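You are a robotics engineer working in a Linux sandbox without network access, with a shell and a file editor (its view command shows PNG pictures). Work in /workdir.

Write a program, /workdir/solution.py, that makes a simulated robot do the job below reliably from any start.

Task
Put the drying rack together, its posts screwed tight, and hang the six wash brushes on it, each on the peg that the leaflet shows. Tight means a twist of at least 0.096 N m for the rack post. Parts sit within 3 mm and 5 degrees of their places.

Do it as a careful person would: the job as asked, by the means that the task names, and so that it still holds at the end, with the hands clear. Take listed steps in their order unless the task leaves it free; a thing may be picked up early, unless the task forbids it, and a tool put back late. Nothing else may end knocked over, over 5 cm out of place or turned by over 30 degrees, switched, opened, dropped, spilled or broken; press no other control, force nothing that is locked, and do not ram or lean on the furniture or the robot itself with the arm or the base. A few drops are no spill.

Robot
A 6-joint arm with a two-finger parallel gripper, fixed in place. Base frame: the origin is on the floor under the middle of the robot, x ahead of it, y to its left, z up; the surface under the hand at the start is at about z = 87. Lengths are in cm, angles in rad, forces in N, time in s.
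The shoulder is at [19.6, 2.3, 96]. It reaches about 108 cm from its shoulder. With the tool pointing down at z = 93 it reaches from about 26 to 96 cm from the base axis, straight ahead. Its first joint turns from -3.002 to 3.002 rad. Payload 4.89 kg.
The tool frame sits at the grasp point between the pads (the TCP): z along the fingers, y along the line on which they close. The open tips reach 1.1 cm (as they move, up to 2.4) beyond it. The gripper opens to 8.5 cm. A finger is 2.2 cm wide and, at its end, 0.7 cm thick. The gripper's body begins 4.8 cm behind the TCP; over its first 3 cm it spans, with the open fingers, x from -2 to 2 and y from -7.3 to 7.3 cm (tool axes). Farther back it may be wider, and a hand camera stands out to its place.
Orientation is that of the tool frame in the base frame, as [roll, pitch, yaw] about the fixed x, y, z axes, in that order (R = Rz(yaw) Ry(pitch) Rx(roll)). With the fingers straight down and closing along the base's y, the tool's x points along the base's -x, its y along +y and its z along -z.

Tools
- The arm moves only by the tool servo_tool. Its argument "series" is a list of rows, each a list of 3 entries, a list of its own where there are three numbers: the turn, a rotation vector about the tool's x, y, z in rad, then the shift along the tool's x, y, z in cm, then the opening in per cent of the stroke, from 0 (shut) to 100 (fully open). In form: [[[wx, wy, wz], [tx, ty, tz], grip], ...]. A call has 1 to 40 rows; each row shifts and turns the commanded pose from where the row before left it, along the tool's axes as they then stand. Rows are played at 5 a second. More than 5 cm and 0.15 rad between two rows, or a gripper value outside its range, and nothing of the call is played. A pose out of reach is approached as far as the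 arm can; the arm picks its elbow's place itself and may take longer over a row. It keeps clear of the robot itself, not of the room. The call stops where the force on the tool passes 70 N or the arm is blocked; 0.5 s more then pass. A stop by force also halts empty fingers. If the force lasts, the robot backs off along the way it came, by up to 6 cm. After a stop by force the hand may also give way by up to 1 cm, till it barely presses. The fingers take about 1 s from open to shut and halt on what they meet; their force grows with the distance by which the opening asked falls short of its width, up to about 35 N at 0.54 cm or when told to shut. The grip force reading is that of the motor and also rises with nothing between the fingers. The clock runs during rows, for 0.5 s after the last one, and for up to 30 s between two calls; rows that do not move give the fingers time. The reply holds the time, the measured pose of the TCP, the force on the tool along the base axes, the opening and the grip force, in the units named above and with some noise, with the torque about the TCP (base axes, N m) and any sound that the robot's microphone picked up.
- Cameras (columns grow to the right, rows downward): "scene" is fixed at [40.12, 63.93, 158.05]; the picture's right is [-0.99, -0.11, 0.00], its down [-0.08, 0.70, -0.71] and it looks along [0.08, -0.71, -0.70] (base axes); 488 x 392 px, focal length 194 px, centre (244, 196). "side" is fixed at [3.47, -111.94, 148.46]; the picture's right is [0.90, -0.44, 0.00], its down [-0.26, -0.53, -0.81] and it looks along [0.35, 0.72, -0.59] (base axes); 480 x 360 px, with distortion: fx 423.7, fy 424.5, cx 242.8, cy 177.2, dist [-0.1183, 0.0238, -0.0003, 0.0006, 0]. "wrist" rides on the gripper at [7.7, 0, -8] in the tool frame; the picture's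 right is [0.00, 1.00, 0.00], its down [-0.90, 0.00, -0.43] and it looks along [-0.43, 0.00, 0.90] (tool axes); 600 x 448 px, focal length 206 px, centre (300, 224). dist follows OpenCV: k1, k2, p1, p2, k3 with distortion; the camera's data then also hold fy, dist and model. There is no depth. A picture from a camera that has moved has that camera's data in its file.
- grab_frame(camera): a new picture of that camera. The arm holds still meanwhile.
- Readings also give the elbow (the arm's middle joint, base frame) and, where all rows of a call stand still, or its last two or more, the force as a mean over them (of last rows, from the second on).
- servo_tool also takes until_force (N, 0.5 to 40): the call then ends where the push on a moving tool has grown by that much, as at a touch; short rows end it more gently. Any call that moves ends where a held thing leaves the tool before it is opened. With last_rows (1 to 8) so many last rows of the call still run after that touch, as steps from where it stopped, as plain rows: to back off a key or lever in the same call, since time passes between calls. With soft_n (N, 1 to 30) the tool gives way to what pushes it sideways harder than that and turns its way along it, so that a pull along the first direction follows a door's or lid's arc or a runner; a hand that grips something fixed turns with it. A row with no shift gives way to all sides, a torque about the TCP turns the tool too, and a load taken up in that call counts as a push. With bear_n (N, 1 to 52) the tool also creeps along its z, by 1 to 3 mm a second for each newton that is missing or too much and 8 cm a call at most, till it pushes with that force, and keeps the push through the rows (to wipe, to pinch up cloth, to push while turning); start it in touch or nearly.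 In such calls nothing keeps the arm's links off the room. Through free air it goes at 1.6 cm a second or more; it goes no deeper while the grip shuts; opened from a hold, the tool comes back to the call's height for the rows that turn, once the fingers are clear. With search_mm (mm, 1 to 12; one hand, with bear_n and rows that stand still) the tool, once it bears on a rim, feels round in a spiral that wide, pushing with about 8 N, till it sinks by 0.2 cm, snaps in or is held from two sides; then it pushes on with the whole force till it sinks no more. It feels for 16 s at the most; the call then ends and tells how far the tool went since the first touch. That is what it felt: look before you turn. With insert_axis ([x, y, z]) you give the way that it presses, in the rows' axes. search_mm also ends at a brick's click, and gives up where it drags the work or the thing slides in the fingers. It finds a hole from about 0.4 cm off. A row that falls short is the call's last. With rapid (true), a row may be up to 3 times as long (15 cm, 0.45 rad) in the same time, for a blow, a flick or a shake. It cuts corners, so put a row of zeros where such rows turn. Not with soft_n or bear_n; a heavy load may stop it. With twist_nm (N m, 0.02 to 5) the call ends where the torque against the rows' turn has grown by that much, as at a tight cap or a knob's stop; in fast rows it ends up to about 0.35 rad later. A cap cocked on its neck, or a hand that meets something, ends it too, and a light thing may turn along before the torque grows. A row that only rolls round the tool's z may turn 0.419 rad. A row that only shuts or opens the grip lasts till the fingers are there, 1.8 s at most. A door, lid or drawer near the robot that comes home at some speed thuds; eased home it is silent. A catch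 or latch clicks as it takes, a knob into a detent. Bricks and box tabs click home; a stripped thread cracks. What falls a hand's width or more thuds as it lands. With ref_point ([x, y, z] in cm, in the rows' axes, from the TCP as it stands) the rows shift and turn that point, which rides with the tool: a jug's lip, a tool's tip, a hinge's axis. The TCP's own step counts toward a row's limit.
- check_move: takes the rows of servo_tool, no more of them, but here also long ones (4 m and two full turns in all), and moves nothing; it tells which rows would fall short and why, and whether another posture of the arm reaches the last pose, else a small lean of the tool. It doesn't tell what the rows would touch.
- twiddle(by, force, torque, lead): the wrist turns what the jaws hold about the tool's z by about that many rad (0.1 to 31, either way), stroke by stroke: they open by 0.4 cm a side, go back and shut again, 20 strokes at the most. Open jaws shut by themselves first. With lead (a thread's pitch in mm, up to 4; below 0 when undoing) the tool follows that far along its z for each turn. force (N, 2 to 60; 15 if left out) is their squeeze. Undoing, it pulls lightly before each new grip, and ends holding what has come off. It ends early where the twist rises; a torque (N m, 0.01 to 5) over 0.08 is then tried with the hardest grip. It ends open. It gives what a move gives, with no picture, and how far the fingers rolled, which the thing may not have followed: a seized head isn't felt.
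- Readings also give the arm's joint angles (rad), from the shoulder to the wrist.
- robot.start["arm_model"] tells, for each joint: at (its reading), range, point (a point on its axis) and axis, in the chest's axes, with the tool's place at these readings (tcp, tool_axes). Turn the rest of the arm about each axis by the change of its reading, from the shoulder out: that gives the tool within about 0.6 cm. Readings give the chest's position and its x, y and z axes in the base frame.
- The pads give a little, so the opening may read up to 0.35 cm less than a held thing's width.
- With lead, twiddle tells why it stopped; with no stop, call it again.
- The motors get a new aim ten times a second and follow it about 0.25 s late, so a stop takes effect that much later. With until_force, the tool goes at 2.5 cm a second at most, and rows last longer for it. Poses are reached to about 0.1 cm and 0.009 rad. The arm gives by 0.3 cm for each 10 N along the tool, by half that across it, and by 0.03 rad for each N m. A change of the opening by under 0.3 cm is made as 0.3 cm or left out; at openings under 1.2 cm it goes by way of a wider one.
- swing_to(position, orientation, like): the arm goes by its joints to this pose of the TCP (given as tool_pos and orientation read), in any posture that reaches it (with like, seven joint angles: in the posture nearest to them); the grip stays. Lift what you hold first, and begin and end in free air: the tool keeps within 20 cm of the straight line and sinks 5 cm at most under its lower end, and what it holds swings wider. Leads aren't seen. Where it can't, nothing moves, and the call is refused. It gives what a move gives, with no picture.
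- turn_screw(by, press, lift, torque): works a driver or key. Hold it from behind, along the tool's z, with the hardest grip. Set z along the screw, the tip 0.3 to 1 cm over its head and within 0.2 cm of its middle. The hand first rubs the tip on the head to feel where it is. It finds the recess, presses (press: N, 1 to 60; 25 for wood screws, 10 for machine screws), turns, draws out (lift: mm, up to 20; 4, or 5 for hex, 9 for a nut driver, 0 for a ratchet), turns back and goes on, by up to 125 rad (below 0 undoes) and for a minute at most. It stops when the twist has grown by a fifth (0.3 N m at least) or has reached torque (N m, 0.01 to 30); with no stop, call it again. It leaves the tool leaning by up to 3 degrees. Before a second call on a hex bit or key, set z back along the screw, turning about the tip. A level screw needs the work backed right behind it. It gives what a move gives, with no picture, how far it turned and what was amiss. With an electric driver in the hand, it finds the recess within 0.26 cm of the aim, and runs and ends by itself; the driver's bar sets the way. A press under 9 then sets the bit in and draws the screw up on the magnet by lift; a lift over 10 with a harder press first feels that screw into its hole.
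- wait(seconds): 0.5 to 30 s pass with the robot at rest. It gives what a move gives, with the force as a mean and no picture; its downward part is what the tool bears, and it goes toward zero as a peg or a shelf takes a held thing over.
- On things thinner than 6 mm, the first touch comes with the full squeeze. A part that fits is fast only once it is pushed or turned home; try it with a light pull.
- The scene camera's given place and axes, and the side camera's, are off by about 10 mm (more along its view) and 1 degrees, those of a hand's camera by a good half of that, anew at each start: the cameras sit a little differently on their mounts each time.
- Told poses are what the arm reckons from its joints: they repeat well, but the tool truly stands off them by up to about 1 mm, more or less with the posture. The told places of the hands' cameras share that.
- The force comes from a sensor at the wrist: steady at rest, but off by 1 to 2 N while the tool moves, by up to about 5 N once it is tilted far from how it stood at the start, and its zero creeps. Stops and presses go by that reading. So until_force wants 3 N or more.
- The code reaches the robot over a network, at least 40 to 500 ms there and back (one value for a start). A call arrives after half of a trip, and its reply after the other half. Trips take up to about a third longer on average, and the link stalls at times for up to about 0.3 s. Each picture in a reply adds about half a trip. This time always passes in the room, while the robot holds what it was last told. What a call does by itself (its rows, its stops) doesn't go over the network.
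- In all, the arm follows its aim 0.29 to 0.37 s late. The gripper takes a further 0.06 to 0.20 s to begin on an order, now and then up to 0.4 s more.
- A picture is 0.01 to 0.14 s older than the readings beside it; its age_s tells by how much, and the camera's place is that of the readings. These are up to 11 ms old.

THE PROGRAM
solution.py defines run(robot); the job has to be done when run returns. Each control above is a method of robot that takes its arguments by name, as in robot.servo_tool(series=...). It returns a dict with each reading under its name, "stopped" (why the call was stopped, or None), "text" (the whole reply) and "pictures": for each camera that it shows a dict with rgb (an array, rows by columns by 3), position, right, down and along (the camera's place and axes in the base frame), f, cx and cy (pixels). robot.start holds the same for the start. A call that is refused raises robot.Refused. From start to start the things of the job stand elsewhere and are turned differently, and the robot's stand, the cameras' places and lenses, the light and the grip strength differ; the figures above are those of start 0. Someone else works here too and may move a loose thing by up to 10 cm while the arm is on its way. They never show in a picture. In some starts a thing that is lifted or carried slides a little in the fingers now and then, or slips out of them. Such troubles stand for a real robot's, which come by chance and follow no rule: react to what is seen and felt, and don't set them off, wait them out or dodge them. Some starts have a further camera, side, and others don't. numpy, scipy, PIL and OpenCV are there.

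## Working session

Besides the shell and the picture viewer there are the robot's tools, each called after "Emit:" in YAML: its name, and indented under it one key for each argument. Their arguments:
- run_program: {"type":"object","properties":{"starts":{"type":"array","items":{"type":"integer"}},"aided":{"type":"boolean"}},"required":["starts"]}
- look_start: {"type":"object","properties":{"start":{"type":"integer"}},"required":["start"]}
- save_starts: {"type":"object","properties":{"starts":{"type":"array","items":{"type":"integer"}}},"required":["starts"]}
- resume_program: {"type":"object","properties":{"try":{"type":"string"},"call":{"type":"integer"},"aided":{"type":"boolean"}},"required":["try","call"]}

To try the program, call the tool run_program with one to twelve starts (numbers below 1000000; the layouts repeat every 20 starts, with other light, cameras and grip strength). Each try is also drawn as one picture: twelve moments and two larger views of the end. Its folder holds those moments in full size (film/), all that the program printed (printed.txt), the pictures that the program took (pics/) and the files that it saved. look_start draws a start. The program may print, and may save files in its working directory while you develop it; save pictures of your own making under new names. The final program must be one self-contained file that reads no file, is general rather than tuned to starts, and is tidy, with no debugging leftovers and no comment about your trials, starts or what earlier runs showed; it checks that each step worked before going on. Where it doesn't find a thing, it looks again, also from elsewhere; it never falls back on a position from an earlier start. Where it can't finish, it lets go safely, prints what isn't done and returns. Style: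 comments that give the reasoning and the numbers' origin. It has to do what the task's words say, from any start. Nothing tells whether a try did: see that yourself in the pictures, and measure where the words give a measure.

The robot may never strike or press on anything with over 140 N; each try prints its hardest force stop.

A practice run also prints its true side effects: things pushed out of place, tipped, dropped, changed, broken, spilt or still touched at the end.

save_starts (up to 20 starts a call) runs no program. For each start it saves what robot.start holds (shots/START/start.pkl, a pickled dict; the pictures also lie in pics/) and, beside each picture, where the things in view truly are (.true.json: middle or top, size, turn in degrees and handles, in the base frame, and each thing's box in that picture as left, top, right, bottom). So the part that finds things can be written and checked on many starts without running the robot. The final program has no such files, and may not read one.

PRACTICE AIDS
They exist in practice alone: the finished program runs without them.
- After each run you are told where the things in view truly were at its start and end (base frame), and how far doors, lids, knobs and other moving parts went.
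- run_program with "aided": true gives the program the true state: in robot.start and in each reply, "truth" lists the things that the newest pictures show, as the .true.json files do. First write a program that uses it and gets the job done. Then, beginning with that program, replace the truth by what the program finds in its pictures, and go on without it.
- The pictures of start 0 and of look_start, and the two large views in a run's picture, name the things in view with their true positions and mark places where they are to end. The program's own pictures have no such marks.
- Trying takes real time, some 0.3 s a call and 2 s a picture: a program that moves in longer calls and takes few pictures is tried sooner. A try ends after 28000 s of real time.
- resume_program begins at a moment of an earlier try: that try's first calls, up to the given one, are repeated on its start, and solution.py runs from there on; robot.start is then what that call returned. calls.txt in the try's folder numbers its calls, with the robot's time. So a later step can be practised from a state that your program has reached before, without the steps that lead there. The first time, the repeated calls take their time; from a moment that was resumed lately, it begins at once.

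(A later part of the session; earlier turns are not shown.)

Emit:
run_program:
  starts: [440,441,442,443,444,445,446,447,448,449,450,451]

```text
start 440: the program ran to its end; ended at 691 s after 250 calls; force stops 0; side effects: none; picture: runs/067_start440/film.png
truly, at the start (base frame, cm): drying rack base middle [46.4, -61.9, 88.6], turned -89.0 degrees; drip dish middle [36.7, -56.6, 87.8], turned -89.0 degrees; drip dish middle [36.4, -69.5, 87.8], turned -88.0 degrees; peg rail middle [27.7, -60.9, 87.8], turned -86.0 degrees; red wash brush middle [30.3, -35.8, 88.5], turned -87.0 degrees; yellow wash brush middle [29.9, -23.5, 88.5], turned -87.0 degrees; green wash brush middle [31.0, -44.0, 88.5], turned -87.0 degrees; blue wash brush middle [30.5, -27.6, 88.5], turned -87.0 degrees; white wash brush middle [31.3, -39.9, 88.5], turned -87.0 degrees; black wash brush middle [31.1, -31.7, 88.5], turned -87.0 degrees; rack post middle [47.8, -29.8, 97.6], turned -86.0 degrees; rack post middle [48.2, -36.2, 97.6], turned -86.0 degrees
truly, at the end (base frame, cm): drying rack base middle [46.4, -61.9, 88.6], turned -89.0 degrees; drip dish middle [44.7, -56.1, 89.1], turned -89.0 degrees; drip dish middle [44.8, -67.8, 89.1], turned -89.0 degrees; peg rail middle [47.3, -61.9, 106.6], turned -89.0 degrees; red wash brush middle [45.9, -52.4, 99.6], turned -89.0 degrees; yellow wash brush middle [46.0, -56.2, 99.8], turned -89.0 degrees; green wash brush middle [46.2, -59.9, 100.0], turned -89.0 degrees; blue wash brush middle [46.2, -63.9, 100.2], turned -89.0 degrees; white wash brush middle [46.2, -67.7, 100.4], turned -89.0 degrees; black wash brush middle [46.2, -71.4, 100.6], turned -89.0 degrees; rack post middle [48.8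, -54.3, 98.4], turned 103.0 degrees; rack post middle [49.0, -69.5, 98.4], turned 95.0 degrees; drying rack leaflet middle [64.0, -57.6, 100.3], turned -90.0 degrees; dropper middle [40.0, -83.0, 87.7], turned -160.0 degrees; brush rest middle [31.4, -33.7, 87.6], turned -87.0 degrees; post holder middle [48.0, -33.0, 88.1], turned -86.0 degrees
truly, parts that move: art cupboard drawer slides from 0 (shut) to 445 (open) mm: 0 at the start, 0 to 0 on the way, 0 at the end
The rack is built, and the brushes hang on it.

start 441: the program ran to its end; ended at 1751 s after 624 calls; force stops 0; side effects: none; picture: runs/067_start441/film.png
truly, at the start (base frame, cm): drying rack base middle [43.5, -54.7, 88.6], turned -89.0 degrees; drip dish middle [32.7, -51.1, 87.8], turned -77.0 degrees; drip dish middle [30.1, -66.1, 87.8], turned -98.0 degrees; peg rail middle [20.7, -55.8, 87.8], turned -94.0 degrees; red wash brush middle [26.5, -31.8, 88.5], turned -94.0 degrees; yellow wash brush middle [27.6, -19.6, 88.5], turned -94.0 degrees; green wash brush middle [26.3, -40.0, 88.5], turned -94.0 degrees; blue wash brush middle [27.7, -23.7, 88.5], turned -94.0 degrees; white wash brush middle [27.0, -36.0, 88.5], turned -94.0 degrees; black wash brush middle [27.8, -27.8, 88.5], turned -94.0 degrees; rack post middle [40.7, -25.4, 97.6], turned -73.0 degrees; rack post middle [42.6, -31.5, 97.6], turned -73.0 degrees; lid middle [57.0, -24.0, 103.7], turned 180.0 degrees; glass storage jar middle [57.0, -24.0, 95.2], turned 180.0 degrees; post holder middle [41.7, -28.5, 88.1], turned -73.0 degrees
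truly, at the end (base frame, cm): drying rack base middle [43.5, -54.7, 88.6], turned -89.0 degrees; drip dish middle [41.7, -48.9, 89.1], turned -89.0 degrees; drip dish middle [41.9, -60.6, 89.1], turned -89.0 degrees; peg rail middle [44.4, -54.7, 106.6], turned -89.0 degrees; red wash brush middle [43.1, -45.2, 99.6], turned -88.0 degrees; yellow wash brush middle [42.9, -49.0, 99.8], turned -89.0 degrees; green wash brush middle [43.0, -52.8, 100.0], turned -89.0 degrees; blue wash brush middle [42.9, -56.6, 100.2], turned -89.0 degrees; white wash brush middle [43.2, -60.4, 100.4], turned -89.0 degrees; black wash brush middle [43.2, -64.2, 100.6], turned -89.0 degrees; rack post middle [45.9, -47.1, 98.4], turned 105.0 degrees; rack post middle [46.1, -62.3, 98.4], turned 120.0 degrees; drying rack leaflet middle [60.9, -59.1, 100.3], turned -87.0 degrees; brush rest middle [27.8, -29.9, 87.6], turned -94.0 degrees; post holder middle [41.7, -28.5, 88.1], turned -73.0 degrees; lid middle [57.0, -24.0, 103.7], turned 180.0 degrees
truly, parts that move: art cupboard drawer slides from 0 (shut) to 445 (open) mm: 0 at the start, 0 to 0 on the way, 0 at the end
rail: it slipped out of the fingers
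blue brush: the rail is not where it was
blue brush: the rail is not where it was
blue brush: the rail is not where it was
blue brush: the rail is not where it was
blue brush: the rail is not where it was
blue brush: the rail is not where it was
blue brush: the rail is not where it was
blue brush: the rail is not where it was
blue brush: the rail is not where it was
blue brush: the rail is not where it was
white brush: the rail is not where it was
white brush: the rail is not where it was
white brush: the rail is not where it was
white brush: the rail is not where it was
white brush: the rail is not where it was
white brush: the rail is not where it was
white brush: the rail is not where it was
white brush: the white brush has to be taken another way
white brush: the rail is not where it was
white brush: the rail is not where it was
black brush: the rail is not where it was
black brush: the rail is not where it was
black brush: the rail is not where it was
blue brush: the blue brush is not seen on its peg
blue brush: the blue brush does not hang square
The rack is built, and the brushes hang on it.

start 442: the program ran to its end; ended at 764 s after 281 calls; force stops 0; side effects: none; picture: runs/067_start442/film.png
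truly, at the start (base frame, cm): drying rack base middle [54.7, -66.8, 88.6], turned -96.0 degrees; drip dish middle [43.3, -60.8, 87.8], turned -103.0 degrees; drip dish middle [44.8, -73.7, 87.8], turned -92.0 degrees; peg rail middle [32.8, -66.8, 87.8], turned -89.0 degrees; red wash brush middle [36.2, -38.0, 88.5], turned -102.0 degrees; yellow wash brush middle [39.0, -26.0, 88.5], turned -102.0 degrees; green wash brush middle [35.0, -46.2, 88.5], turned -102.0 degrees; blue wash brush middle [38.5, -30.1, 88.5], turned -102.0 degrees; white wash brush middle [36.2, -42.2, 88.5], turned -102.0 degrees; black wash brush middle [38.1, -34.2, 88.5], turned -102.0 degrees; rack post middle [55.0, -39.7, 97.6], turned -117.0 degrees; rack post middle [52.2, -45.4, 97.6], turned -117.0 degrees; brush rest middle [37.8, -36.3, 87.6], turned -102.0 degrees
truly, at the end (base frame, cm): drying rack base middle [47.4, -63.0, 88.6], turned -96.0 degrees; drip dish middle [46.3, -57.1, 89.1], turned -96.0 degrees; drip dish middle [45.2, -68.6, 89.1], turned -96.0 degrees; peg rail middle [48.4, -63.1, 106.6], turned -96.0 degrees; red wash brush middle [48.1, -53.5, 99.6], turned -95.0 degrees; yellow wash brush middle [47.6, -57.3, 99.8], turned -95.0 degrees; green wash brush middle [47.5, -61.1, 100.0], turned -96.0 degrees; blue wash brush middle [47.0, -64.8, 100.2], turned -95.0 degrees; white wash brush middle [46.8, -68.7, 100.4], turned -96.0 degrees; black wash brush middle [46.1, -72.5, 100.6], turned -96.0 degrees; rack post middle [50.7, -55.7, 98.4], turned 63.0 degrees; rack post middle [49.1, -70.8, 98.4], turned 65.0 degrees; post holder middle [53.6, -42.5, 88.1], turned -116.0 degrees; brush rest middle [37.8, -36.3, 87.6], turned -102.0 degrees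; drying rack leaflet middle [72.3, -66.5, 100.3], turned -90.0 degrees; lid middle [67.0, -34.0, 103.7], turned -180.0 degrees
truly, parts that move: art cupboard drawer slides from 0 (shut) to 445 (open) mm: 0 at the start, 0 to 0 on the way, 0 at the end
red brush: it slipped out of the fingers
The rack is built, and the brushes hang on it.

start 443: the program ran to its end; ended at 831 s after 296 calls; force stops 0; side effects: none; picture: runs/067_start443/film.png
truly, at the start (base frame, cm): drying rack base middle [47.2, -70.2, 88.6], turned -99.0 degrees; drip dish middle [35.9, -57.8, 87.8], turned -96.0 degrees; drip dish middle [35.7, -74.0, 87.8], turned -83.0 degrees; peg rail middle [27.8, -73.6, 87.8], turned -89.0 degrees; red wash brush middle [32.6, -40.4, 88.5], turned -89.0 degrees; yellow wash brush middle [32.7, -28.1, 88.5], turned -89.0 degrees; green wash brush middle [33.1, -48.6, 88.5], turned -89.0 degrees; blue wash brush middle [33.1, -32.2, 88.5], turned -89.0 degrees; white wash brush middle [33.4, -44.5, 88.5], turned -89.0 degrees; black wash brush middle [33.6, -36.3, 88.5], turned -89.0 degrees; rack post middle [45.3, -34.4, 97.6], turned -86.0 degrees; rack post middle [45.7, -40.7, 97.6], turned -86.0 degrees; brush rest middle [33.8, -38.3, 87.6], turned -89.0 degrees
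truly, at the end (base frame, cm): drying rack base middle [44.7, -64.9, 88.6], turned -100.0 degrees; drip dish middle [44.0, -58.9, 89.1], turned -100.0 degrees; drip dish middle [42.0, -70.3, 89.1], turned -100.0 degrees; peg rail middle [45.6, -65.0, 106.6], turned -100.0 degrees; red wash brush middle [45.8, -55.4, 99.7], turned -100.0 degrees; yellow wash brush middle [45.3, -59.1, 99.9], turned -100.0 degrees; green wash brush middle [44.7, -62.9, 100.0], turned -100.0 degrees; blue wash brush middle [44.0, -66.7, 100.2], turned -100.0 degrees; white wash brush middle [43.4, -70.4, 100.4], turned -101.0 degrees; black wash brush middle [42.6, -74.2, 100.6], turned 80.0 degrees; rack post middle [48.5, -57.9, 98.4], turned 91.0 degrees; rack post middle [45.8, -72.8, 98.4], turned 91.0 degrees; drying rack leaflet middle [66.0, -67.0, 100.3], turned -92.0 degrees; brush rest middle [33.8, -38.3, 87.6], turned -89.0 degrees; post holder middle [45.5, -37.5, 88.1], turned -86.0 degrees; lid middle [62.0, -34.0, 103.7], turned 180.0 degrees
truly, parts that move: art cupboard drawer slides from 0 (shut) to 445 (open) mm: 0 at the start, 0 to 0 on the way, 0 at the end
black brush: it slipped out of the fingers
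black brush: the black brush has to be taken another way
The rack is built, and the brushes hang on it.

start 444: the program ran to its end; ended at 820 s after 279 calls; force stops 0; side effects: none; picture: runs/067_start444/film.png
truly, at the start (base frame, cm): drying rack base middle [47.4, -58.2, 88.6], turned -85.0 degrees; drip dish middle [37.1, -51.6, 87.8], turned -91.0 degrees; drip dish middle [36.5, -64.7, 87.8], turned -98.0 degrees; peg rail middle [26.8, -62.0, 87.8], turned -97.0 degrees; red wash brush middle [33.2, -29.7, 88.5], turned -80.0 degrees; yellow wash brush middle [31.3, -17.6, 88.5], turned -80.0 degrees; green wash brush middle [34.9, -37.7, 88.5], turned -80.0 degrees; blue wash brush middle [32.4, -21.5, 88.5], turned -80.0 degrees; white wash brush middle [34.6, -33.6, 88.5], turned -80.0 degrees; black wash brush middle [33.5, -25.5, 88.5], turned -80.0 degrees; rack post middle [50.1, -23.7, 97.6], turned -106.0 degrees; rack post middle [48.4, -29.9, 97.6], turned -106.0 degrees; brush rest middle [34.0, -27.5, 87.6], turned -80.0 degrees; post holder middle [49.3, -26.8, 88.1], turned -106.0 degrees; lid middle [62.0, -24.0, 103.7], turned -180.0 degrees; glass storage jar middle [62.0, -24.0, 95.2], turned -180.0 degrees
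truly, at the end (base frame, cm): drying rack base middle [47.6, -58.2, 88.6], turned -86.0 degrees; drip dish middle [45.5, -52.6, 89.1], turned -86.0 degrees; drip dish middle [46.4, -64.1, 89.1], turned -85.0 degrees; peg rail middle [48.5, -58.1, 106.6], turned -86.0 degrees; red wash brush middle [46.4, -48.7, 99.6], turned -85.0 degrees; yellow wash brush middle [46.8, -52.5, 99.8], turned -85.0 degrees; green wash brush middle [47.0, -56.3, 100.0], turned -85.0 degrees; blue wash brush middle [47.4, -60.1, 100.2], turned -86.0 degrees; white wash brush middle [47.8, -63.8, 100.4], turned -86.0 degrees; black wash brush middle [47.9, -67.7, 100.6], turned -86.0 degrees; rack post middle [49.5, -50.4, 98.4], turned 86.0 degrees; rack post middle [50.7, -65.6, 98.4], turned 86.0 degrees; drying rack leaflet middle [66.4, -57.1, 100.3], turned -92.0 degrees; dropper middle [40.0, -78.0, 87.7], turned -160.0 degrees; brush rest middle [34.0, -27.5, 87.6], turned -80.0 degrees; lid middle [62.0, -24.0, 103.7], turned -180.0 degrees
truly, parts that move: art cupboard drawer slides from 0 (shut) to 445 (open) mm: 0 at the start, 0 to 0 on the way, 0 at the end
rail: the rail stopped 0.6 cm over its seat
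The rack is built, and the brushes hang on it.

start 445: the program ran to its end; ended at 803 s after 286 calls; force stops 0; side effects: none; picture: runs/067_start445/film.png
truly, at the start (base frame, cm): drying rack base middle [43.4, -64.3, 88.6], turned 80.0 degrees; drip dish middle [31.3, -56.3, 87.8], turned -100.0 degrees; drip dish middle [31.0, -71.4, 87.8], turned -89.0 degrees; peg rail middle [22.2, -60.9, 87.8], turned 100.0 degrees; red wash brush middle [27.7, -36.9, 88.5], turned -81.0 degrees; yellow wash brush middle [26.1, -24.7, 88.5], turned -81.0 degrees; green wash brush middle [29.4, -45.0, 88.5], turned -81.0 degrees; blue wash brush middle [27.1, -28.7, 88.5], turned -81.0 degrees; white wash brush middle [29.1, -40.9, 88.5], turned -81.0 degrees; black wash brush middle [28.1, -32.7, 88.5], turned -81.0 degrees; rack post middle [42.8, -28.8, 97.6], turned -96.0 degrees; rack post middle [42.2, -35.2, 97.6], turned -96.0 degrees; brush rest middle [28.6, -34.7, 87.6], turned -81.0 degrees; post holder middle [42.5, -32.0, 88.1], turned -96.0 degrees; lid middle [57.0, -29.0, 103.7], turned 180.0 degrees
truly, at the end (base frame, cm): drying rack base middle [43.0, -64.4, 88.6], turned -101.0 degrees; drip dish middle [42.4, -58.3, 89.1], turned -101.0 degrees; drip dish middle [40.2, -69.8, 89.1], turned -101.0 degrees; peg rail middle [43.8, -64.5, 106.6], turned -101.0 degrees; red wash brush middle [44.3, -55.0, 99.6], turned -101.0 degrees; yellow wash brush middle [43.6, -58.7, 99.8], turned -101.0 degrees; green wash brush middle [43.0, -62.5, 100.1], turned -101.0 degrees; blue wash brush middle [42.2, -66.1, 100.2], turned -100.0 degrees; white wash brush middle [41.6, -70.0, 100.4], turned -101.0 degrees; black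 wash brush middle [40.7, -73.7, 100.6], turned -101.0 degrees; rack post middle [46.8, -57.4, 98.4], turned 79.0 degrees; rack post middle [44.0, -72.3, 98.4], turned 78.0 degrees; drying rack leaflet middle [62.2, -61.5, 100.3], turned -90.0 degrees; dropper middle [35.0, -83.0, 87.7], turned -160.0 degrees; brush rest middle [28.6, -34.7, 87.6], turned -81.0 degrees; lid middle [57.0, -29.0, 103.7], turned 180.0 degrees
truly, parts that move: art cupboard drawer slides from 0 (shut) to 445 (open) mm: 0 at the start, 0 to 0 on the way, 0 at the end
right dish: the dish is not where it was
The rack is built, and the brushes hang on it.

start 446: the program ran to its end; ended at 732 s after 270 calls; force stops 0; side effects: none; picture: runs/067_start446/film.png
truly, at the start (base frame, cm): drying rack base middle [55.6, -58.3, 88.6], turned -92.0 degrees; drip dish middle [39.8, -49.2, 87.8], turned -77.0 degrees; drip dish middle [44.9, -63.1, 87.8], turned -78.0 degrees; peg rail middle [30.7, -56.9, 87.8], turned 95.0 degrees; red wash brush middle [35.3, -30.2, 88.5], turned -95.0 degrees; yellow wash brush middle [36.6, -18.0, 88.5], turned -95.0 degrees; green wash brush middle [34.9, -38.4, 88.5], turned -95.0 degrees; blue wash brush middle [36.6, -22.1, 88.5], turned -95.0 degrees; white wash brush middle [35.7, -34.4, 88.5], turned -95.0 degrees; black wash brush middle [36.6, -26.2, 88.5], turned -95.0 degrees; rack post middle [56.5, -31.5, 97.6], turned -113.0 degrees; rack post middle [54.0, -37.4, 97.6], turned -113.0 degrees; post holder middle [55.3, -34.5, 88.1], turned -113.0 degrees; brush rest middle [36.6, -28.3, 87.6], turned -95.0 degrees; lid middle [67.0, -24.0, 103.7], turned -180.0 degrees; glass storage jar middle [67.0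, -24.0, 95.2], turned -180.0 degrees
truly, at the end (base frame, cm): drying rack base middle [55.6, -58.2, 88.6], turned -91.0 degrees; drip dish middle [54.1, -52.4, 89.1], turned -91.0 degrees; drip dish middle [53.8, -64.0, 89.1], turned -91.0 degrees; peg rail middle [56.5, -58.2, 106.6], turned -91.0 degrees; red wash brush middle [55.3, -48.7, 99.6], turned -91.0 degrees; yellow wash brush middle [55.2, -52.5, 99.8], turned -91.0 degrees; green wash brush middle [55.2, -56.3, 100.0], turned -91.0 degrees; blue wash brush middle [55.1, -60.0, 100.2], turned -92.0 degrees; white wash brush middle [55.2, -63.9, 100.4], turned -92.0 degrees; black wash brush middle [54.8, -67.8, 100.6], turned -92.0 degrees; rack post middle [58.3, -50.7, 98.4], turned 70.0 degrees; rack post middle [57.9, -65.9, 98.4], turned 68.0 degrees; drying rack leaflet middle [72.3, -56.5, 100.3], turned -90.0 degrees; post holder middle [55.3, -34.5, 88.1], turned -113.0 degrees; dropper middle [45.0, -78.0, 87.7], turned -160.0 degrees; lid middle [67.0, -24.0, 103.7], turned -180.0 degrees
truly, parts that move: art cupboard drawer slides from 0 (shut) to 445 (open) mm: 0 at the start, 0 to 0 on the way, 0 at the end
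left dish: the fingers shut to 3.5 cm on the dish
The rack is built, and the brushes hang on it.

start 447: the program ran to its end; ended at 822 s after 298 calls; force stops 0; side effects: none; picture: runs/067_start447/film.png
truly, at the start (base frame, cm): drying rack base middle [49.3, -67.3, 88.6], turned -91.0 degrees; drip dish middle [36.4, -58.5, 87.8], turned -92.0 degrees; drip dish middle [38.9, -76.2, 87.8], turned -79.0 degrees; peg rail middle [28.9, -64.6, 87.8], turned -88.0 degrees; red wash brush middle [36.7, -39.0, 88.5], turned -87.0 degrees; yellow wash brush middle [36.3, -26.7, 88.5], turned -87.0 degrees; green wash brush middle [37.5, -47.2, 88.5], turned -87.0 degrees; blue wash brush middle [36.9, -30.8, 88.5], turned -87.0 degrees; white wash brush middle [37.7, -43.1, 88.5], turned -87.0 degrees; black wash brush middle [37.5, -34.9, 88.5], turned -87.0 degrees; rack post middle [50.9, -34.5, 97.6], turned -82.0 degrees; rack post middle [51.7, -40.9, 97.6], turned -82.0 degrees
truly, at the end (base frame, cm): drying rack base middle [45.1, -64.2, 88.6], turned -91.0 degrees; drip dish middle [43.5, -58.4, 89.1], turned -91.0 degrees; drip dish middle [43.4, -69.9, 89.1], turned -91.0 degrees; peg rail middle [46.0, -64.2, 106.6], turned -91.0 degrees; red wash brush middle [44.8, -54.7, 99.6], turned -91.0 degrees; yellow wash brush middle [44.9, -58.5, 99.8], turned -91.0 degrees; green wash brush middle [44.8, -62.3, 100.0], turned -91.0 degrees; blue wash brush middle [44.7, -66.0, 100.2], turned -91.0 degrees; white wash brush middle [44.7, -69.8, 100.4], turned -91.0 degrees; black wash brush middle [44.5, -73.8, 100.6], turned -91.0 degrees; rack post middle [47.8, -56.7, 98.4], turned 106.0 degrees; rack post middle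 [47.5, -71.8, 98.4], turned 97.0 degrees; drying rack leaflet middle [66.8, -63.2, 100.3], turned -91.0 degrees; brush rest middle [37.8, -36.9, 87.6], turned -87.0 degrees; lid middle [62.0, -34.0, 103.7], turned -180.0 degrees; post holder middle [51.3, -37.7, 88.1], turned -82.0 degrees
truly, parts that move: art cupboard drawer slides from 0 (shut) to 445 (open) mm: 0 at the start, 0 to 0 on the way, 0 at the end
left dish: the fingers met something 0.5 cm before the dish
green brush: the green brush has to be taken another way
The rack is built, and the brushes hang on it.

start 448: the program ran to its end; ended at 794 s after 295 calls; force stops 0; side effects: none; picture: runs/067_start448/film.png
truly, at the start (base frame, cm): drying rack base middle [49.8, -53.7, 88.6], turned -91.0 degrees; drip dish middle [38.0, -46.0, 87.8], turned -81.0 degrees; drip dish middle [37.2, -60.0, 87.8], turned -60.0 degrees; peg rail middle [26.8, -54.3, 87.8], turned -85.0 degrees; red wash brush middle [33.6, -28.1, 88.5], turned -87.0 degrees; yellow wash brush middle [33.1, -15.8, 88.5], turned -87.0 degrees; green wash brush middle [34.5, -36.2, 88.5], turned -87.0 degrees; blue wash brush middle [33.7, -19.8, 88.5], turned -87.0 degrees; white wash brush middle [34.6, -32.1, 88.5], turned -87.0 degrees; black wash brush middle [34.3, -23.9, 88.5], turned -87.0 degrees; rack post middle [46.8, -26.0, 97.6], turned -79.0 degrees; rack post middle [48.0, -32.2, 97.6], turned -79.0 degrees
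truly, at the end (base frame, cm): drying rack base middle [49.9, -53.7, 88.6], turned -91.0 degrees; drip dish middle [48.3, -47.9, 89.1], turned -91.0 degrees; drip dish middle [48.1, -59.5, 89.1], turned -91.0 degrees; peg rail middle [50.8, -53.7, 106.6], turned -91.0 degrees; red wash brush middle [49.7, -44.2, 99.6], turned -91.0 degrees; yellow wash brush middle [49.7, -48.0, 99.8], turned -91.0 degrees; green wash brush middle [49.6, -51.8, 100.0], turned -91.0 degrees; blue wash brush middle [49.5, -55.7, 100.2], turned -91.0 degrees; white wash brush middle [49.5, -59.4, 100.4], turned -91.0 degrees; black wash brush middle [49.2, -63.2, 100.6], turned -91.0 degrees; rack post middle [52.5, -46.2, 98.4], turned 109.0 degrees; rack post middle [52.2, -61.4, 98.4], turned 102.0 degrees; drying rack leaflet middle [66.5, -56.5, 100.3], turned -91.0 degrees; lid middle [62.0, -24.0, 103.7], turned -180.0 degrees; post holder middle [47.4, -29.1, 88.1], turned -79.0 degrees; brush rest middle [34.7, -25.9, 87.6], turned -87.0 degrees
truly, parts that move: art cupboard drawer slides from 0 (shut) to 445 (open) mm: 0 at the start, 0 to 0 on the way, 0 at the end
rail: it slipped out of the fingers
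green brush: it slipped out of the fingers
The rack is built, and the brushes hang on it.

start 449: the program ran to its end; ended at 907 s after 309 calls; force stops 0; side effects: none; picture: runs/067_start449/film.png
truly, at the start (base frame, cm): drying rack base middle [35.3, -63.2, 88.6], turned -134.0 degrees; drip dish middle [34.9, -47.2, 87.8], turned -117.0 degrees; drip dish middle [24.7, -56.1, 87.8], turned -126.0 degrees; peg rail middle [21.4, -45.6, 87.8], turned -125.0 degrees; red wash brush middle [43.0, -30.0, 88.5], turned -134.0 degrees; yellow wash brush middle [51.6, -21.3, 88.5], turned -134.0 degrees; green wash brush middle [37.6, -36.2, 88.5], turned -134.0 degrees; blue wash brush middle [49.1, -24.5, 88.5], turned -134.0 degrees; white wash brush middle [40.7, -33.5, 88.5], turned -134.0 degrees; black wash brush middle [46.5, -27.7, 88.5], turned -134.0 degrees; rack post middle [51.1, -44.6, 97.6], turned -105.0 degrees; rack post middle [49.4, -50.8, 97.6], turned -105.0 degrees; lid middle [69.3, -46.7, 103.7], turned 135.0 degrees; brush rest middle [45.3, -29.4, 87.6], turned -134.0 degrees; post holder middle [50.3, -47.7, 88.1], turned -105.0 degrees; glass storage jar middle [69.3, -46.7, 95.2], turned 135.0 degrees
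truly, at the end (base frame, cm): drying rack base middle [35.3, -63.2, 88.6], turned -134.0 degrees; drip dish middle [38.1, -57.9, 89.1], turned -134.0 degrees; drip dish middle [30.1, -66.2, 89.1], turned -135.0 degrees; peg rail middle [36.0, -63.8, 106.6], turned -134.0 degrees; red wash brush middle [41.7, -56.1, 99.6], turned -135.0 degrees; yellow wash brush middle [39.1, -58.9, 99.8], turned -134.0 degrees; green wash brush middle [36.4, -61.5, 100.0], turned -134.0 degrees; blue wash brush middle [33.9, -64.5, 100.2], turned -135.0 degrees; white wash brush middle [31.2, -67.2, 100.4], turned -134.0 degrees; black wash brush middle [28.5, -69.7, 100.6], turned -134.0 degrees; rack post middle [42.4, -59.5, 98.4], turned 31.0 degrees; rack post middle [31.8, -70.4, 98.4], turned 30.0 degrees; drying rack leaflet middle [48.9, -73.9, 100.3], turned -134.0 degrees; post holder middle [50.3, -47.7, 88.1], turned -105.0 degrees; dropper middle [15.6, -69.3, 87.7], turned 155.0 degrees; lid middle [69.3, -46.7, 103.7], turned 135.0 degrees
black brush: it slipped out of the fingers
black brush: it slipped out of the fingers
black brush: the black brush has to be taken another way
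The rack is built, and the brushes hang on it.

start 450: the program ran to its end; ended at 836 s after 287 calls; force stops 0; side effects: none; picture: runs/067_start450/film.png
truly, at the start (base frame, cm): drying rack base middle [78.5, -29.7, 88.6], turned -92.0 degrees; drip dish middle [65.8, -17.3, 87.8], turned -89.0 degrees; drip dish middle [66.3, -36.5, 87.8], turned 86.0 degrees; peg rail middle [58.0, -29.9, 87.8], turned -85.0 degrees; red wash brush middle [63.0, 1.4, 88.5], turned -88.0 degrees; yellow wash brush middle [62.8, 13.7, 88.5], turned -88.0 degrees; green wash brush middle [63.7, -6.8, 88.5], turned -88.0 degrees; blue wash brush middle [63.4, 9.6, 88.5], turned -88.0 degrees; white wash brush middle [64.0, -2.7, 88.5], turned -88.0 degrees; black wash brush middle [63.9, 5.5, 88.5], turned -88.0 degrees; rack post middle [80.2, 5.5, 97.6], turned -122.0 degrees; rack post middle [76.9, 0.1, 97.6], turned -122.0 degrees; brush rest middle [64.2, 3.5, 87.6], turned -88.0 degrees; post holder middle [78.5, 2.8, 88.1], turned -122.0 degrees; lid middle [92.0, 6.0, 103.7], turned -180.0 degrees; glass storage jar middle [92.0, 6.0, 95.2], turned -180.0 degrees
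truly, at the end (base frame, cm): drying rack base middle [78.5, -29.6, 88.6], turned -92.0 degrees; drip dish middle [77.0, -23.7, 89.1], turned -92.0 degrees; drip dish middle [76.5, -35.3, 89.1], turned 88.0 degrees; peg rail middle [79.4, -29.6, 106.6], turned -92.0 degrees; red wash brush middle [78.6, -20.1, 99.6], turned -92.0 degrees; yellow wash brush middle [78.3, -23.9, 99.8], turned -92.0 degrees; green wash brush middle [78.2, -27.6, 100.0], turned -92.0 degrees; blue wash brush middle [78.1, -31.6, 100.2], turned -92.0 degrees; white wash brush middle [78.1, -35.2, 100.4], turned -92.0 degrees; black wash brush middle [77.7, -39.1, 100.6], turned -93.0 degrees; rack post middle [81.3, -22.1, 98.4], turned 57.0 degrees; rack post middle [80.7, -37.3, 98.4], turned 60.0 degrees; drying rack leaflet middle [96.0, -24.3, 100.3], turned -88.0 degrees; dropper middle [70.0, -48.0, 87.7], turned -160.0 degrees; lid middle [92.0, 6.0, 103.7], turned -180.0 degrees; post holder middle [78.5, 2.8, 88.1], turned -122.0 degrees
truly, parts that move: art cupboard drawer slides from 0 (shut) to 445 (open) mm: 0 at the start, 0 to 0 on the way, 0 at the end
right dish: the fingers shut to 3.6 cm on the dish
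right dish: it slipped out of the fingers
The rack is built, and the brushes hang on it.

start 451: the program ran to its end; ended at 839 s after 274 calls; force stops 0; side effects: none; picture: runs/067_start451/film.png
truly, at the start (base frame, cm): drying rack base middle [78.8, -24.4, 88.6], turned 97.0 degrees; drip dish middle [67.7, -20.5, 87.8], turned -87.0 degrees; drip dish middle [67.6, -36.3, 87.8], turned -90.0 degrees; peg rail middle [57.9, -25.9, 87.8], turned -100.0 degrees; red wash brush middle [60.5, 0.9, 88.5], turned -84.0 degrees; yellow wash brush middle [59.5, 13.2, 88.5], turned -84.0 degrees; green wash brush middle [61.7, -7.2, 88.5], turned -84.0 degrees; blue wash brush middle [60.3, 9.1, 88.5], turned -84.0 degrees; white wash brush middle [61.7, -3.1, 88.5], turned -84.0 degrees; black wash brush middle [61.1, 5.1, 88.5], turned -84.0 degrees; rack post middle [76.3, 3.3, 97.6], turned -94.0 degrees; rack post middle [75.9, -3.1, 97.6], turned -94.0 degrees
truly, at the end (base frame, cm): drying rack base middle [78.3, -24.4, 88.6], turned -83.0 degrees; drip dish middle [76.0, -18.8, 89.1], turned -83.0 degrees; drip dish middle [77.3, -30.4, 89.1], turned -83.0 degrees; peg rail middle [79.2, -24.2, 106.6], turned -83.0 degrees; red wash brush middle [76.7, -15.0, 99.6], turned -83.0 degrees; yellow wash brush middle [77.2, -18.7, 99.8], turned -83.0 degrees; green wash brush middle [77.7, -22.5, 100.0], turned -83.0 degrees; blue wash brush middle [78.1, -26.3, 100.2], turned -83.0 degrees; white wash brush middle [78.7, -30.1, 100.4], turned -83.0 degrees; black wash brush middle [78.9, -33.9, 100.6], turned -83.0 degrees; rack post middle [79.9, -16.5, 98.4], turned 101.0 degrees; rack post middle [81.7, -31.6,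 98.4], turned 93.0 degrees; drying rack leaflet middle [97.3, -26.5, 100.3], turned -90.0 degrees; post holder middle [76.1, 0.1, 88.1], turned -94.0 degrees; lid middle [92.0, 6.0, 103.7], turned -180.0 degrees; dropper middle [70.0, -48.0, 87.7], turned -160.0 degrees
truly, parts that move: art cupboard drawer slides from 0 (shut) to 445 (open) mm: 0 at the start, 0 to 0 on the way, 0 at the end
The rack is built, and the brushes hang on it.
```

```bash
cd /workdir && md5sum solution.py my/final_067.py && cat src/d_parts.py
```

```text
484a94d7a88a14a052024711ab242dd2  solution.py
484a94d7a88a14a052024711ab242dd2  my/final_067.py


# ---------------------------------------------------------------------------------------------
# The parts. Sizes were measured in close pictures of them, in cm.
# ---------------------------------------------------------------------------------------------
WHITE = np.array([0.3, -0.15, 0.16])  # its tone, less that of the table


class Part:
    """What a kind of thing looks like, the boxes that it fills, and how it may be held.

    `paint` are points on its plain faces and `tint` is their tone less the table's. `rests` are
    the ways in which it lies on the table, the best first. `even` says that half a turn about z
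    leaves it the same. `grain` is the step, in cm, of a search for it.
    """

    def __init__(self, name, edges, boxes, paint, tint, grips=(), rests=(np.eye(4),), even=False, grain=0.25):
        self.name, self.edges, self.boxes = name, Edges(edges), boxes
        self.paint, self.tint = np.array(paint, float), np.array(tint)
        self.grips, self.rests, self.even, self.grain = grips, rests, even, grain
        self.middle = (np.min(boxes, axis=(0, 1)) + np.max(boxes, axis=(0, 1))) / 2
        self.size = np.ptp(boxes, axis=(0, 1))

    def likeness(self, tones):
        """Shade changes brightness by a half, and glare takes a tone a good part of the way to white."""
        spread = np.r_[0.5, np.full(2, 0.07 + 0.25 * norm(self.tint[1:]))]
        tints = (self.tint, self.tint + 0.3 * (WHITE - self.tint))
        return np.exp(-0.5 * np.minimum(*((((tones - tint) / spread) ** 2).sum(-1) for tint in tints)))

    def astray(self, A, B):
        """How far the part at pose A is from filling its place at pose B."""
        return norm(apply(A, self.paint)[:, None] - apply(B, self.paint), axis=2).min(1).max()

    def blocks(self, T):
        return [block(low, high, T) for low, high in self.boxes]


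class Grip:
    """The tool's pose T in a part's axes, with the widths that go with it.

    In `frame` the fingers close along y, lean about y and reach down to the point `low`. They
    come open by `opening` from `clear` cm away, and then are told the width `shut`. A `rough`
    grip may roll the part as it shuts, so it only serves to lay that part down properly.
    """

    def __init__(self, low, width, opening, lean=0.0, flip=0.0, shut=0.0, clear=5.0, frame=np.eye(4), rough=False):
        tips = shift(*low) @ shift(z=1.1 * abs(np.sin(lean)))
        self.place = apply(frame, low)
        self.T = frame @ tips @ spin(Y, lean) @ spin(Z, flip) @ DOWN @ shift(z=-tip_reach(width))
        self.width, self.opening, self.shut, self.clear, self.rough = width, opening, shut, clear, rough


FLIPS = (0.0, np.pi)  # the camera to one side or the other
LEANS = (0.0, 0.35, -0.35)  # leaning gains 7 cm of reach
ROUND = np.radians([0, 30, -30, 60, -60, 90, -90, 120, -120, 150, -150, 180])

# Base: origin under its middle, x to the right as seen from the front, y toward the studs. It
# is wider than the gripper opens, so it is held by the wall between its recesses, as near to its
# middle as the fingers fit; once the dishes are in, their end walls are pinched with it.
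BASE_TOP, STUD_TOP, RECESS_FLOOR = 2.0, 3.2, 1.3
STUDS = ((-7.6, 2.4), (7.6, 2.4))
RECESSES = ((-5.8, -1.7), (5.8, -1.7))
BASE = Part(
    "base",
    np.vstack([prism(oblong(24.4, 9.8, 0.62), 0.4, BASE_TOP, pitch=0.3)]  # it stands on feet
              + [outline(oblong(11.16, 4.14, 0, x, y)[::-1], BASE_TOP, side=0.8, pitch=0.3) for x, y in RECESSES]
              + [rod((x, y, BASE_TOP + 0.1), (x, y, STUD_TOP - 0.2), 0.22, pitch=0.1) for x, y in STUDS]),
    [((-12.2, -4.9, 0), (12.2, 4.9, BASE_TOP))]
    + [((x - 0.25, y - 0.25, BASE_TOP), (x + 0.25, y + 0.25, STUD_TOP)) for x, y in STUDS],
    box(np.linspace(-11, 11, 23), (1.0, 1.6, 3.2, 4.2, -4.3), (BASE_TOP,)), (-0.6, -0.17, 0.21),
    [Grip((-0.97, 0, RECESS_FLOOR + 0.12), 0.44, 2.5, flip=flip, clear=4.0, frame=spin(Z, np.pi / 2))
     for flip in FLIPS],
    grain=0.4)
FILLED_BASE_GRIPS = [Grip((-1.7, 0, RECESS_FLOOR + 0.5), 0.9, 2.8, lean, flip, clear=4.0, frame=spin(Z, np.pi / 2))
                     for lean in (0, 0.2, -0.2) for flip in FLIPS]

# Dish: origin under its middle, x along it. It is held across its width, or, where the fingers
# don't fit round it, by one of its walls. The tips stay above the recess, which is 0.7 cm deep.
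DISH_TOP = 1.7
DISH = Part(
    "dish",
    np.vstack([outline(oblong(11.0, 4.0, 0.5), DISH_TOP, side=1.4), outline(oblong(10.9, 3.9, 0.5), 0.05, -1, side=1.4),
               outline(oblong(10.5, 3.5, 0.28)[::-1], DISH_TOP, side=1.4)]),
    [((-5.5, -2, 0), (5.5, 2, DISH_TOP))],
    box(np.linspace(-4.5, 4.5, 13), (-1, 0, 1), (1.0,)), (0.3, -0.16, 0.18),
    [Grip((x, 0, 0.9), 4.0, 5.4, lean, flip, shut=3.6) for x in (0, 2.5, -2.5) for lean in LEANS for flip in FLIPS]
    + [Grip((0, y, 0.9), 0.25, 1.6, lean, flip, frame=spin(Z, k * np.pi / 2))
       for k, y in ((0, 1.87), (2, 1.87), (1, 5.37), (3, 5.37)) for lean in (0, 0.2, -0.2) for flip in FLIPS],
    [np.eye(4), shift(z=2.0) @ spin(X, np.pi / 2)], even=True, grain=0.2)

# Post: origin in the middle of its foot, z up to the brass pin. Standing, it is taken from above,
# as deep as its pin allows; lying, it is taken from the side, with the camera toward its foot.
POST_SHOULDER, POST_TOP = 16.8, 18.8
POST = Part(
    "post",
    np.vstack([rod((0, 0, 1.5), (0, 0, POST_SHOULDER - 0.2), 0.99),
               outline(circle(0, 0, 0.895), POST_SHOULDER, side=3, pitch=0.1),
               # The brass foot mirrors what is near, so either of its ends may be the clearer edge.
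               outline(circle(0, 0, 1.0), 1.45, 0, side=3, pitch=0.1),
               outline(circle(0, 0, 0.98), 0, -1, side=3, pitch=0.1),
               rod((0, 0, POST_SHOULDER + 0.2), (0, 0, POST_TOP - 0.4), 0.38, pitch=0.1),
               outline(circle(0, 0, 0.26), POST_TOP, side=1, pitch=0.1)]),
    [((-0.95, -0.95, 0), (0.95, 0.95, POST_SHOULDER)), ((-0.38, -0.38, POST_SHOULDER), (0.38, 0.38, POST_TOP))],
    box((0,), (0,), np.linspace(1, 16, 31)), (-0.2, 0.07, -0.15),
    [Grip((0, 0, POST_SHOULDER - 4.2), 2.0, 3.6, flip=flip, clear=7.2) for flip in ROUND]
    + [Grip((x, 0, -0.8), 2.0, 3.0, lean, flip, frame=spin(Y, -np.pi / 2))
       for flip in FLIPS[::-1] for x in (12, 9, 15, 6, 3) for lean in (0.35, 0.6, 0.1, -0.5)],
    [shift(z=1.0) @ spin(Y, np.pi / 2)])

# Holder: a slab with two pins, on which the posts stand at first.
HOLDER_TOP = 1.2
HOLDER = Part(
    "holder", prism(oblong(12.0, 5.6), 0, HOLDER_TOP),
    [((-6, -2.8, 0), (6, 2.8, HOLDER_TOP)), ((-3.5, -0.3, 0), (3.5, 0.3, 2.3))],
    box(np.linspace(-5.3, 5.3, 11), (-2, 2), (HOLDER_TOP,)), (-0.85, 0.155, -0.1), even=True, grain=0.3)

# Rail: origin under the middle of the bar, x along it, the pegs pointing to -y. A finger fits
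# between two pegs.
RAIL_TOP, RAIL_HALF, PEG_HEIGHT, PEG_LENGTH = 1.6, 1.2, 0.8, 3.1
PEGS = [(k - 2.5) * 3.8 for k in range(6)]
PEG = np.vstack([rod((0, 0, 0.3), (0, 0, 2.5), 0.19), rod((0, 0, 2.75), (0, 0, 3.07), 0.29, 0.12, pitch=0.1),
                 outline(circle(0, 0, 0.29), 2.73, side=0.5, pitch=0.12)])
RAIL = Part(
    "rail",
    np.vstack([prism(oblong(23.0, 2 * RAIL_HALF), 0.02, RAIL_TOP)]
              + [outline(circle(x, 0, 0.46), RAIL_TOP, pitch=0.1) for x, _ in STUDS]
              + [moved(shift(x, -RAIL_HALF, PEG_HEIGHT) @ spin(X, np.pi / 2), PEG) for x in PEGS]),
    [((-11.5, -RAIL_HALF, 0), (11.5, RAIL_HALF, RAIL_TOP))]
    + [((x - 0.2, -RAIL_HALF - PEG_LENGTH, 0.6), (x + 0.2, -RAIL_HALF, 1.0)) for x in PEGS],
    box(np.linspace(-6, 6, 13), (-0.6, 0, 0.6), (RAIL_TOP,)), (0.14, 0.01, -0.06),
    [Grip((x, 0, 0.28), 2.4, 4.0, lean, flip) for x in (0, 3.8, -3.8) for lean in (0, 0.25, -0.25) for flip in FLIPS],
    [np.eye(4), shift(z=RAIL_HALF) @ spin(X, -np.pi / 2)])

# Brush: origin in the middle of its eye, x from the bristles to the eye, z through the flat side.
# At first the brushes lie across the two bars of a rest.
BRUSH_HALF, EYE_RADIUS, ON_REST = 0.33, 0.51, 1.55
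REST_BARS = [((x - 0.5, -2.2, -ON_REST), (x + 0.5, 2.2, -0.35)) for x in (-1.15, -9.65)]


def brush(colour, width, length, tint):
    end, half = 0.94 - length, width / 2
    root, ferrule = end + 2.78, end + 4.62
    flank = np.array([(ferrule, half - 0.03), (ferrule + 0.55, half - 0.03), (ferrule + 2.05, 0.63),
                      (-4.5, 0.685), (-2.05, 0.59), (-0.52, 0.72)])
    handle = np.vstack([flank * (1, -1), arc(0, 0, 0.87, -2.2, 2.2)[1:-1], flank[::-1]])
    bristles = [(root, half - 0.04), (end, half - 0.06), (end, 0.06 - half), (root, 0.04 - half)]
    edges = [prism(handle, -BRUSH_HALF, BRUSH_HALF, closed=False, pitch=0.15),
             prism(circle(0, 0, EYE_RADIUS)[::-1], -BRUSH_HALF, BRUSH_HALF, pitch=0.08),
             outline(bristles, 0.1, closed=False)]
    for turn in (np.eye(4), spin(X, np.pi)):  # the ferrule's ends on each face and flank, and the handle's end
        edges += [moved(turn, outline([(x, -half), (x, half)], 0.31, closed=False)) for x in (root, ferrule)]
        edges += [moved(turn @ spin(X, np.pi / 2), outline([(x, -0.27), (x, 0.27)], y, closed=False, pitch=0.1))
                  for x, y in ((root, half), (ferrule, half), (0.87, 0))]
    boxes = [((ferrule + 1.3, -0.7, -BRUSH_HALF), (0.9, 0.7, BRUSH_HALF)),
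             ((end, -half, -BRUSH_HALF), (ferrule + 1.3, half, BRUSH_HALF))]
    # The handle's belly is gripped with a lean: hanging it, the hand then points a little down,
    # which keeps the wrist off its straight, singular posture. On the table the tips go less deep.
    grips = [Grip((x, 0, low), 1.37, 2.7, lean)
             for x in (-4.5, -3.0) for low in (-0.88, -0.2) for lean in (0.35, 0.5, 0.2, 0.65)]
    grips += [Grip((x, 0, -0.2), 1.37, 2.7, lean, flip)
              for x in (-4.5, -2.2) for lean in (0, -0.35, 0.35) for flip in FLIPS]
    paint = box(np.linspace(ferrule + 0.5, -1, 20), (-0.25, 0.25), (0,))
    return Part(colour + " brush", np.vstack(edges), boxes, paint, tint, grips,
                [shift(z=BRUSH_HALF), shift(z=1.0) @ spin(X, np.pi / 2)])


# In the order in which the leaflet shows them on the pegs, from left to right: widest first.
BRUSHES = [brush("red", 3.4, 15.1, (-0.75, 1.05, 0.02)), brush("yellow", 3.0, 14.7, (-0.42, 0.04, -1.4)),
           brush("green", 2.6, 14.3, (-0.6, -0.78, -0.26)), brush("blue", 2.2, 13.9, (-0.58, -0.67, 0.78)),
           brush("white", 1.8, 13.5, (0.3, -0.14, 0.14)), brush("black", 1.4, 13.1, (-1.15, -0.11, 0.16))]

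# Seats in the base's axes.
DISH_SEATS = [shift(x, y, RECESS_FLOOR) for x, y in RECESSES]
POST_SEATS = [shift(x, y, BASE_TOP) for x, y in STUDS]
RAIL_SEAT = shift(0, STUDS[0][1], BASE_TOP + POST_SHOULDER)
# Seats in the rail's axes: eye up, flat side to the front, and half way along the peg, as in the
# leaflet. The brushes' weight tips the rail, which swings them back a little: hence the 0.12 cm.
BRUSH_SEATS = [pose((x, -RAIL_HALF - PEG_LENGTH / 2 - 0.12, PEG_HEIGHT), np.c_[Z, -X, -Y]) for x in PEGS]
EYE_PLAY = 0.3  # cm by which a brush's eye hangs below the middle of its peg
```

```bash
cd /workdir && cat tools/t101.py; cat tools/sheet.py; ls runs/067_start441 runs/067_start441/pics | head -30; ls runs/067_start441/pics/*.png | wc -l; sed -n 260,342p src/g_job.py
```

```text
from log import *
import json,re
from PIL import Image
np.set_printoptions(precision=3,suppress=True,linewidth=200)
def pic(run,n):
    f=glob.glob('/workdir/runs/%s*/pics/%03d_wrist.png'%(run,n))[0]
    j=json.load(open(f[:-4]+'.json')); j['rgb']=np.array(Image.open(f).convert('RGB')); return j
def job_for(start):
    job=Job(Fake(pickle.load(open('/workdir/shots/%d/start.pkl'%(start%20),'rb'))))
    job.lens=Lens(inv(job.arm.T)@told_camera(job.robot.start['pictures']['wrist'])); return job
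def view_for(job,p): return View(p,told_camera(p)@inv(job.lens.told),8.5,job.lens)
if __name__=='__main__':
  for run,start,n,c in (('065_start411',411,5,(78.8,-24.4)),('065_start387',387,10,(49.3,-67.3))):
    job=job_for(start); view=view_for(job,pic(run,n))
    f=job.sight_base(view,np.r_[c,87],20); T=job.on_table(f.T)
    print(run,'merit',round(f.merit,2),f.T[:3,3],np.degrees(heading(T)).round(),'wood',view.wood)
    patch = box(np.linspace(-12, 12, 25), np.linspace(-20, -7, 14), (0,))
    for D in (T,T@spin(Z,np.pi)):
        pl=apply(D,patch); t=tone(view.colours(pl))[view.shows(pl)]
        print('  desk yaw',np.degrees(heading(D)).round(),'n',len(t),'woodiness',np.sum(norm((t-view.wood)[:,1:],axis=1)<.07)/max(len(t),20),'median tone',np.median(t,0),'foot in desk',apply(inv(D),job.arm.chain.foot))
import sys,glob,json
from PIL import Image, ImageDraw
run=glob.glob('/workdir/runs/%s*'%sys.argv[1])[0]; a,b=int(sys.argv[2]),int(sys.argv[3])
fs=sorted(glob.glob(run+'/pics/*_wrist.png'))
num=lambda f:int(f.split('/')[-1][:3])
sel=[f for f in fs if a<=num(f)<=b]
W=4
im=Image.new('RGB',(400*W,299*((len(sel)+W-1)//W)))
for i,f in enumerate(sel):
    t=Image.open(f).resize((400,299)); d=ImageDraw.Draw(t); j=json.load(open(f[:-4]+'.json'))
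    d.text((4,4),'%d %s'%(num(f),[round(v,1) for v in j['position']]),fill=(255,255,0))
    im.paste(t,(400*(i%W),299*(i//W)))
im.save(sys.argv[4]); print([num(f) for f in fs])
runs/067_start441:
calls.txt
film
film.png
pics
printed.txt
solution.py

runs/067_start441/pics:
000_scene.json
000_scene.png
000_side.json
000_side.png
000_wrist.json
000_wrist.png
002_wrist.json
002_wrist.png
005_wrist.json
005_wrist.png
008_wrist.json
008_wrist.png
010_wrist.json
010_wrist.png
013_wrist.json
013_wrist.png
015_wrist.json
015_wrist.png
018_wrist.json
018_wrist.png
021_wrist.json
217
                self.arm.go(*way)
                self.arm.feel(raised(hand, -1.5), 4.0)
                return self.ease_over() if rough and self.arm.width < part.size[2] + 0.3 else self.let_go()
        raise Trouble("there is no room to lay the %s down" % part.name)

    def ease_over(self):
        """Let go of a thing that stands on edge, and tip it onto its flat side with one finger.
        That finger rises as it pushes, or the thing would only slide along."""
        thing = self.held
        self.open_hand()
        start = self.room().grounded(self.arm.aim, self.table + thing.part.size[2] + 0.15)
        push = (self.grip.opening / 2 + thing.part.size[2] + 0.3) * (0.4 * Z - unit(thing.T[:3, 2] * (1, 1, 0)))
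        self.arm.go(start, pose(push) @ start, pose(push + 4 * Z) @ start, stride=0.4)

    def recover(self):
        """After trouble: note if the held thing is gone, and bring empty fingers clear."""
        self.arm.aim = self.arm.T.copy()
        if self.held and self.hold_lost():
            self.open_hand()
        room, back = self.room(), self.drawn_back(self.arm.aim, 5.0)
        if not self.held and room.gap(self.arm.aim) < 1.0 and room.gaps(back)[0] is not None:
            self.arm.play(self.arm.route([back], stride=1.0))

    def empty_hand(self):
        """Put down what the hand still holds: on a free patch, or else on whatever lies below it."""
        try:
            if self.held:
                self.set_down()
        except Trouble:
            self.recover()
            if self.held:
                self.arm.feel(raised(self.arm.aim, self.table - self.arm.aim[2, 3]), 4.0, stride=0.5)
                self.let_go()


# ---------------------------------------------------------------------------------------------
# The job.
# ---------------------------------------------------------------------------------------------
TWIST = 0.15  # N m: the task's 0.096 and half as much again, for the noise of the wrist's sensor
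CARRY = 2.6  # cm: the base just passes over the loose parts, and can't tip or fall far


class Job(Handler):
    def know(self, thing):
        """Make sure of the base's place, and of this thing's."""
        for one in (self.base, thing):
            if one.lost:
                self.find(one)

    def seated(self, thing, seat):
        """Whether a thing, where it was last seen, is within the task's 3 mm of a seat on the base."""
        if thing.seat is None and thing is not self.held and not thing.lost:
            if thing.part.astray(thing.T, self.base.T @ seat) < 0.3:
                thing.seat = seat
        return thing.seat is not None

    def confirm(self, thing, seat, views, doubt=IN_PLANE):
        """Check in these views that a thing that was just let go is on its seat on the base."""
        self.settle(thing, self.base.T @ seat)  # there it would hide some of the base
        self.regard_host(self.base, views)
        found = self.measure(thing, self.base.T @ seat, views, doubt)
        thing.T, thing.lost = found.T, not found.good
        if not self.seated(thing, seat):
            thing.lost = True
            raise Trouble("the %s is not seen in its place" % thing.part.name)

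    # The base.

    def shortfall(self, T):
        """By how much the farther stud of a base at T is out of reach for a hand that points down
        and brings the post."""
        chain = self.arm.chain
        far = max(norm(apply(T, (*stud, 0))[:2] - chain.foot[:2]) for stud in STUDS)
        return far - chain.radius(self.table + STUD_TOP + 1.0 + POST.grips[0].T[2, 3])

    def workable(self, T):
        """Whether, with the base at T, the hand would get at the dishes and the rail, and then,
        with the rack built, at the brushes."""
        def grips(thing):
            return self.free_grips(thing, thing.T, thing.part.grips)

        places = [thing.T for thing in self.things]
        self.settle(self.base, T)
```

```bash
cd /workdir && ls runs/067_start441/pics/*_wrist.png | sed 's/.*\///;s/_.*//' | tr '\n' ' '; echo; awk '{print $1,$2,$3,$4,$5}' runs/067_start441/calls.txt | sed -n 195,250p | cut -c1-80 | tr '\n' ';'
```

```text
000 002 005 008 010 013 015 018 021 024 027 029 032 040 043 045 049 055 058 060 066 069 075 077 079 088 092 098 100 103 116 118 124 126 129 142 145 151 156 158 161 163 166 171 174 176 183 186 191 193 195 202 204 209 211 213 215 224 230 232 238 240 242 248 250 256 258 260 262 264 266 268 271 277 279 281 283 286 288 290 295 297 299 301 303 306 308 310 312 314 316 323 325 327 329 331 333 335 340 342 345 347 349 351 353 355 361 363 366 368 370 372 374 379 381 383 385 387 390 392 394 400 402 404 406 408 411 413 418 420 422 424 426 428 430 433 435 437 439 444 446 448 450 452 454 458 468 470 472 474 477 482 484 487 489 491 497 499 501 506 508 510 512 515 517 519 521 523 529 531 533 535 537 539 542 547 549 551 558 565 567 569 571 573 576 578 583 585 587 593 600 602 604 607 609 611 616 618 620 627 629 631 633 635 637 645 651 653 660 666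 668 670 672 674 676 
195 667.0 s servo_tool ;196 667.2 s grab_frame ;197 675.1 s servo_tool ;198 675.3 s grab_frame ;199 677.0 s servo_tool ;200 679.6 s servo_tool ;201 681.5 s servo_tool ;202 683.1 s servo_tool ;203 683.2 s grab_frame ;204 689.8 s servo_tool ;205 690.0 s grab_frame ;206 692.3 s servo_tool ;207 692.5 s grab_frame ;208 694.7 s servo_tool ;209 698.3 s servo_tool ;210 700.0 s servo_tool ;211 701.6 s servo_tool ;212 703.8 s servo_tool ;213 704.0 s grab_frame ;214 709.4 s servo_tool ;215 709.5 s grab_frame ;216 711.2 s servo_tool ;217 714.1 s servo_tool ;218 715.9 s servo_tool ;219 717.5 s servo_tool ;220 717.7 s grab_frame ;221 723.0 s servo_tool ;222 723.1 s grab_frame ;223 728.8 s servo_tool ;224 728.9 s grab_frame ;225 731.0 s servo_tool ;226 731.2 s grab_frame ;227 738.6 s servo_tool ;228 738.8 s grab_frame ;229 744.4 s servo_tool ;230 744.6 s grab_frame ;231 746.7 s servo_tool ;232 746.9 s grab_frame ;233 754.3 s servo_tool ;234 754.5 s grab_frame ;235 760.7 s servo_tool ;236 764.1 s servo_tool ;237 765.7 s servo_tool ;238 767.7 s servo_tool ;239 773.5 s servo_tool ;240 773.6 s grab_frame ;241 777.7 s servo_tool ;242 777.9 s grab_frame ;243 785.8 s servo_tool ;244 786.0 s grab_frame ;245 790.1 s servo_tool ;246 790.2 s grab_frame ;247 794.6 s servo_tool ;248 794.8 s grab_frame ;249 798.8 s servo_tool ;250 799.0 s grab_frame ;
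```

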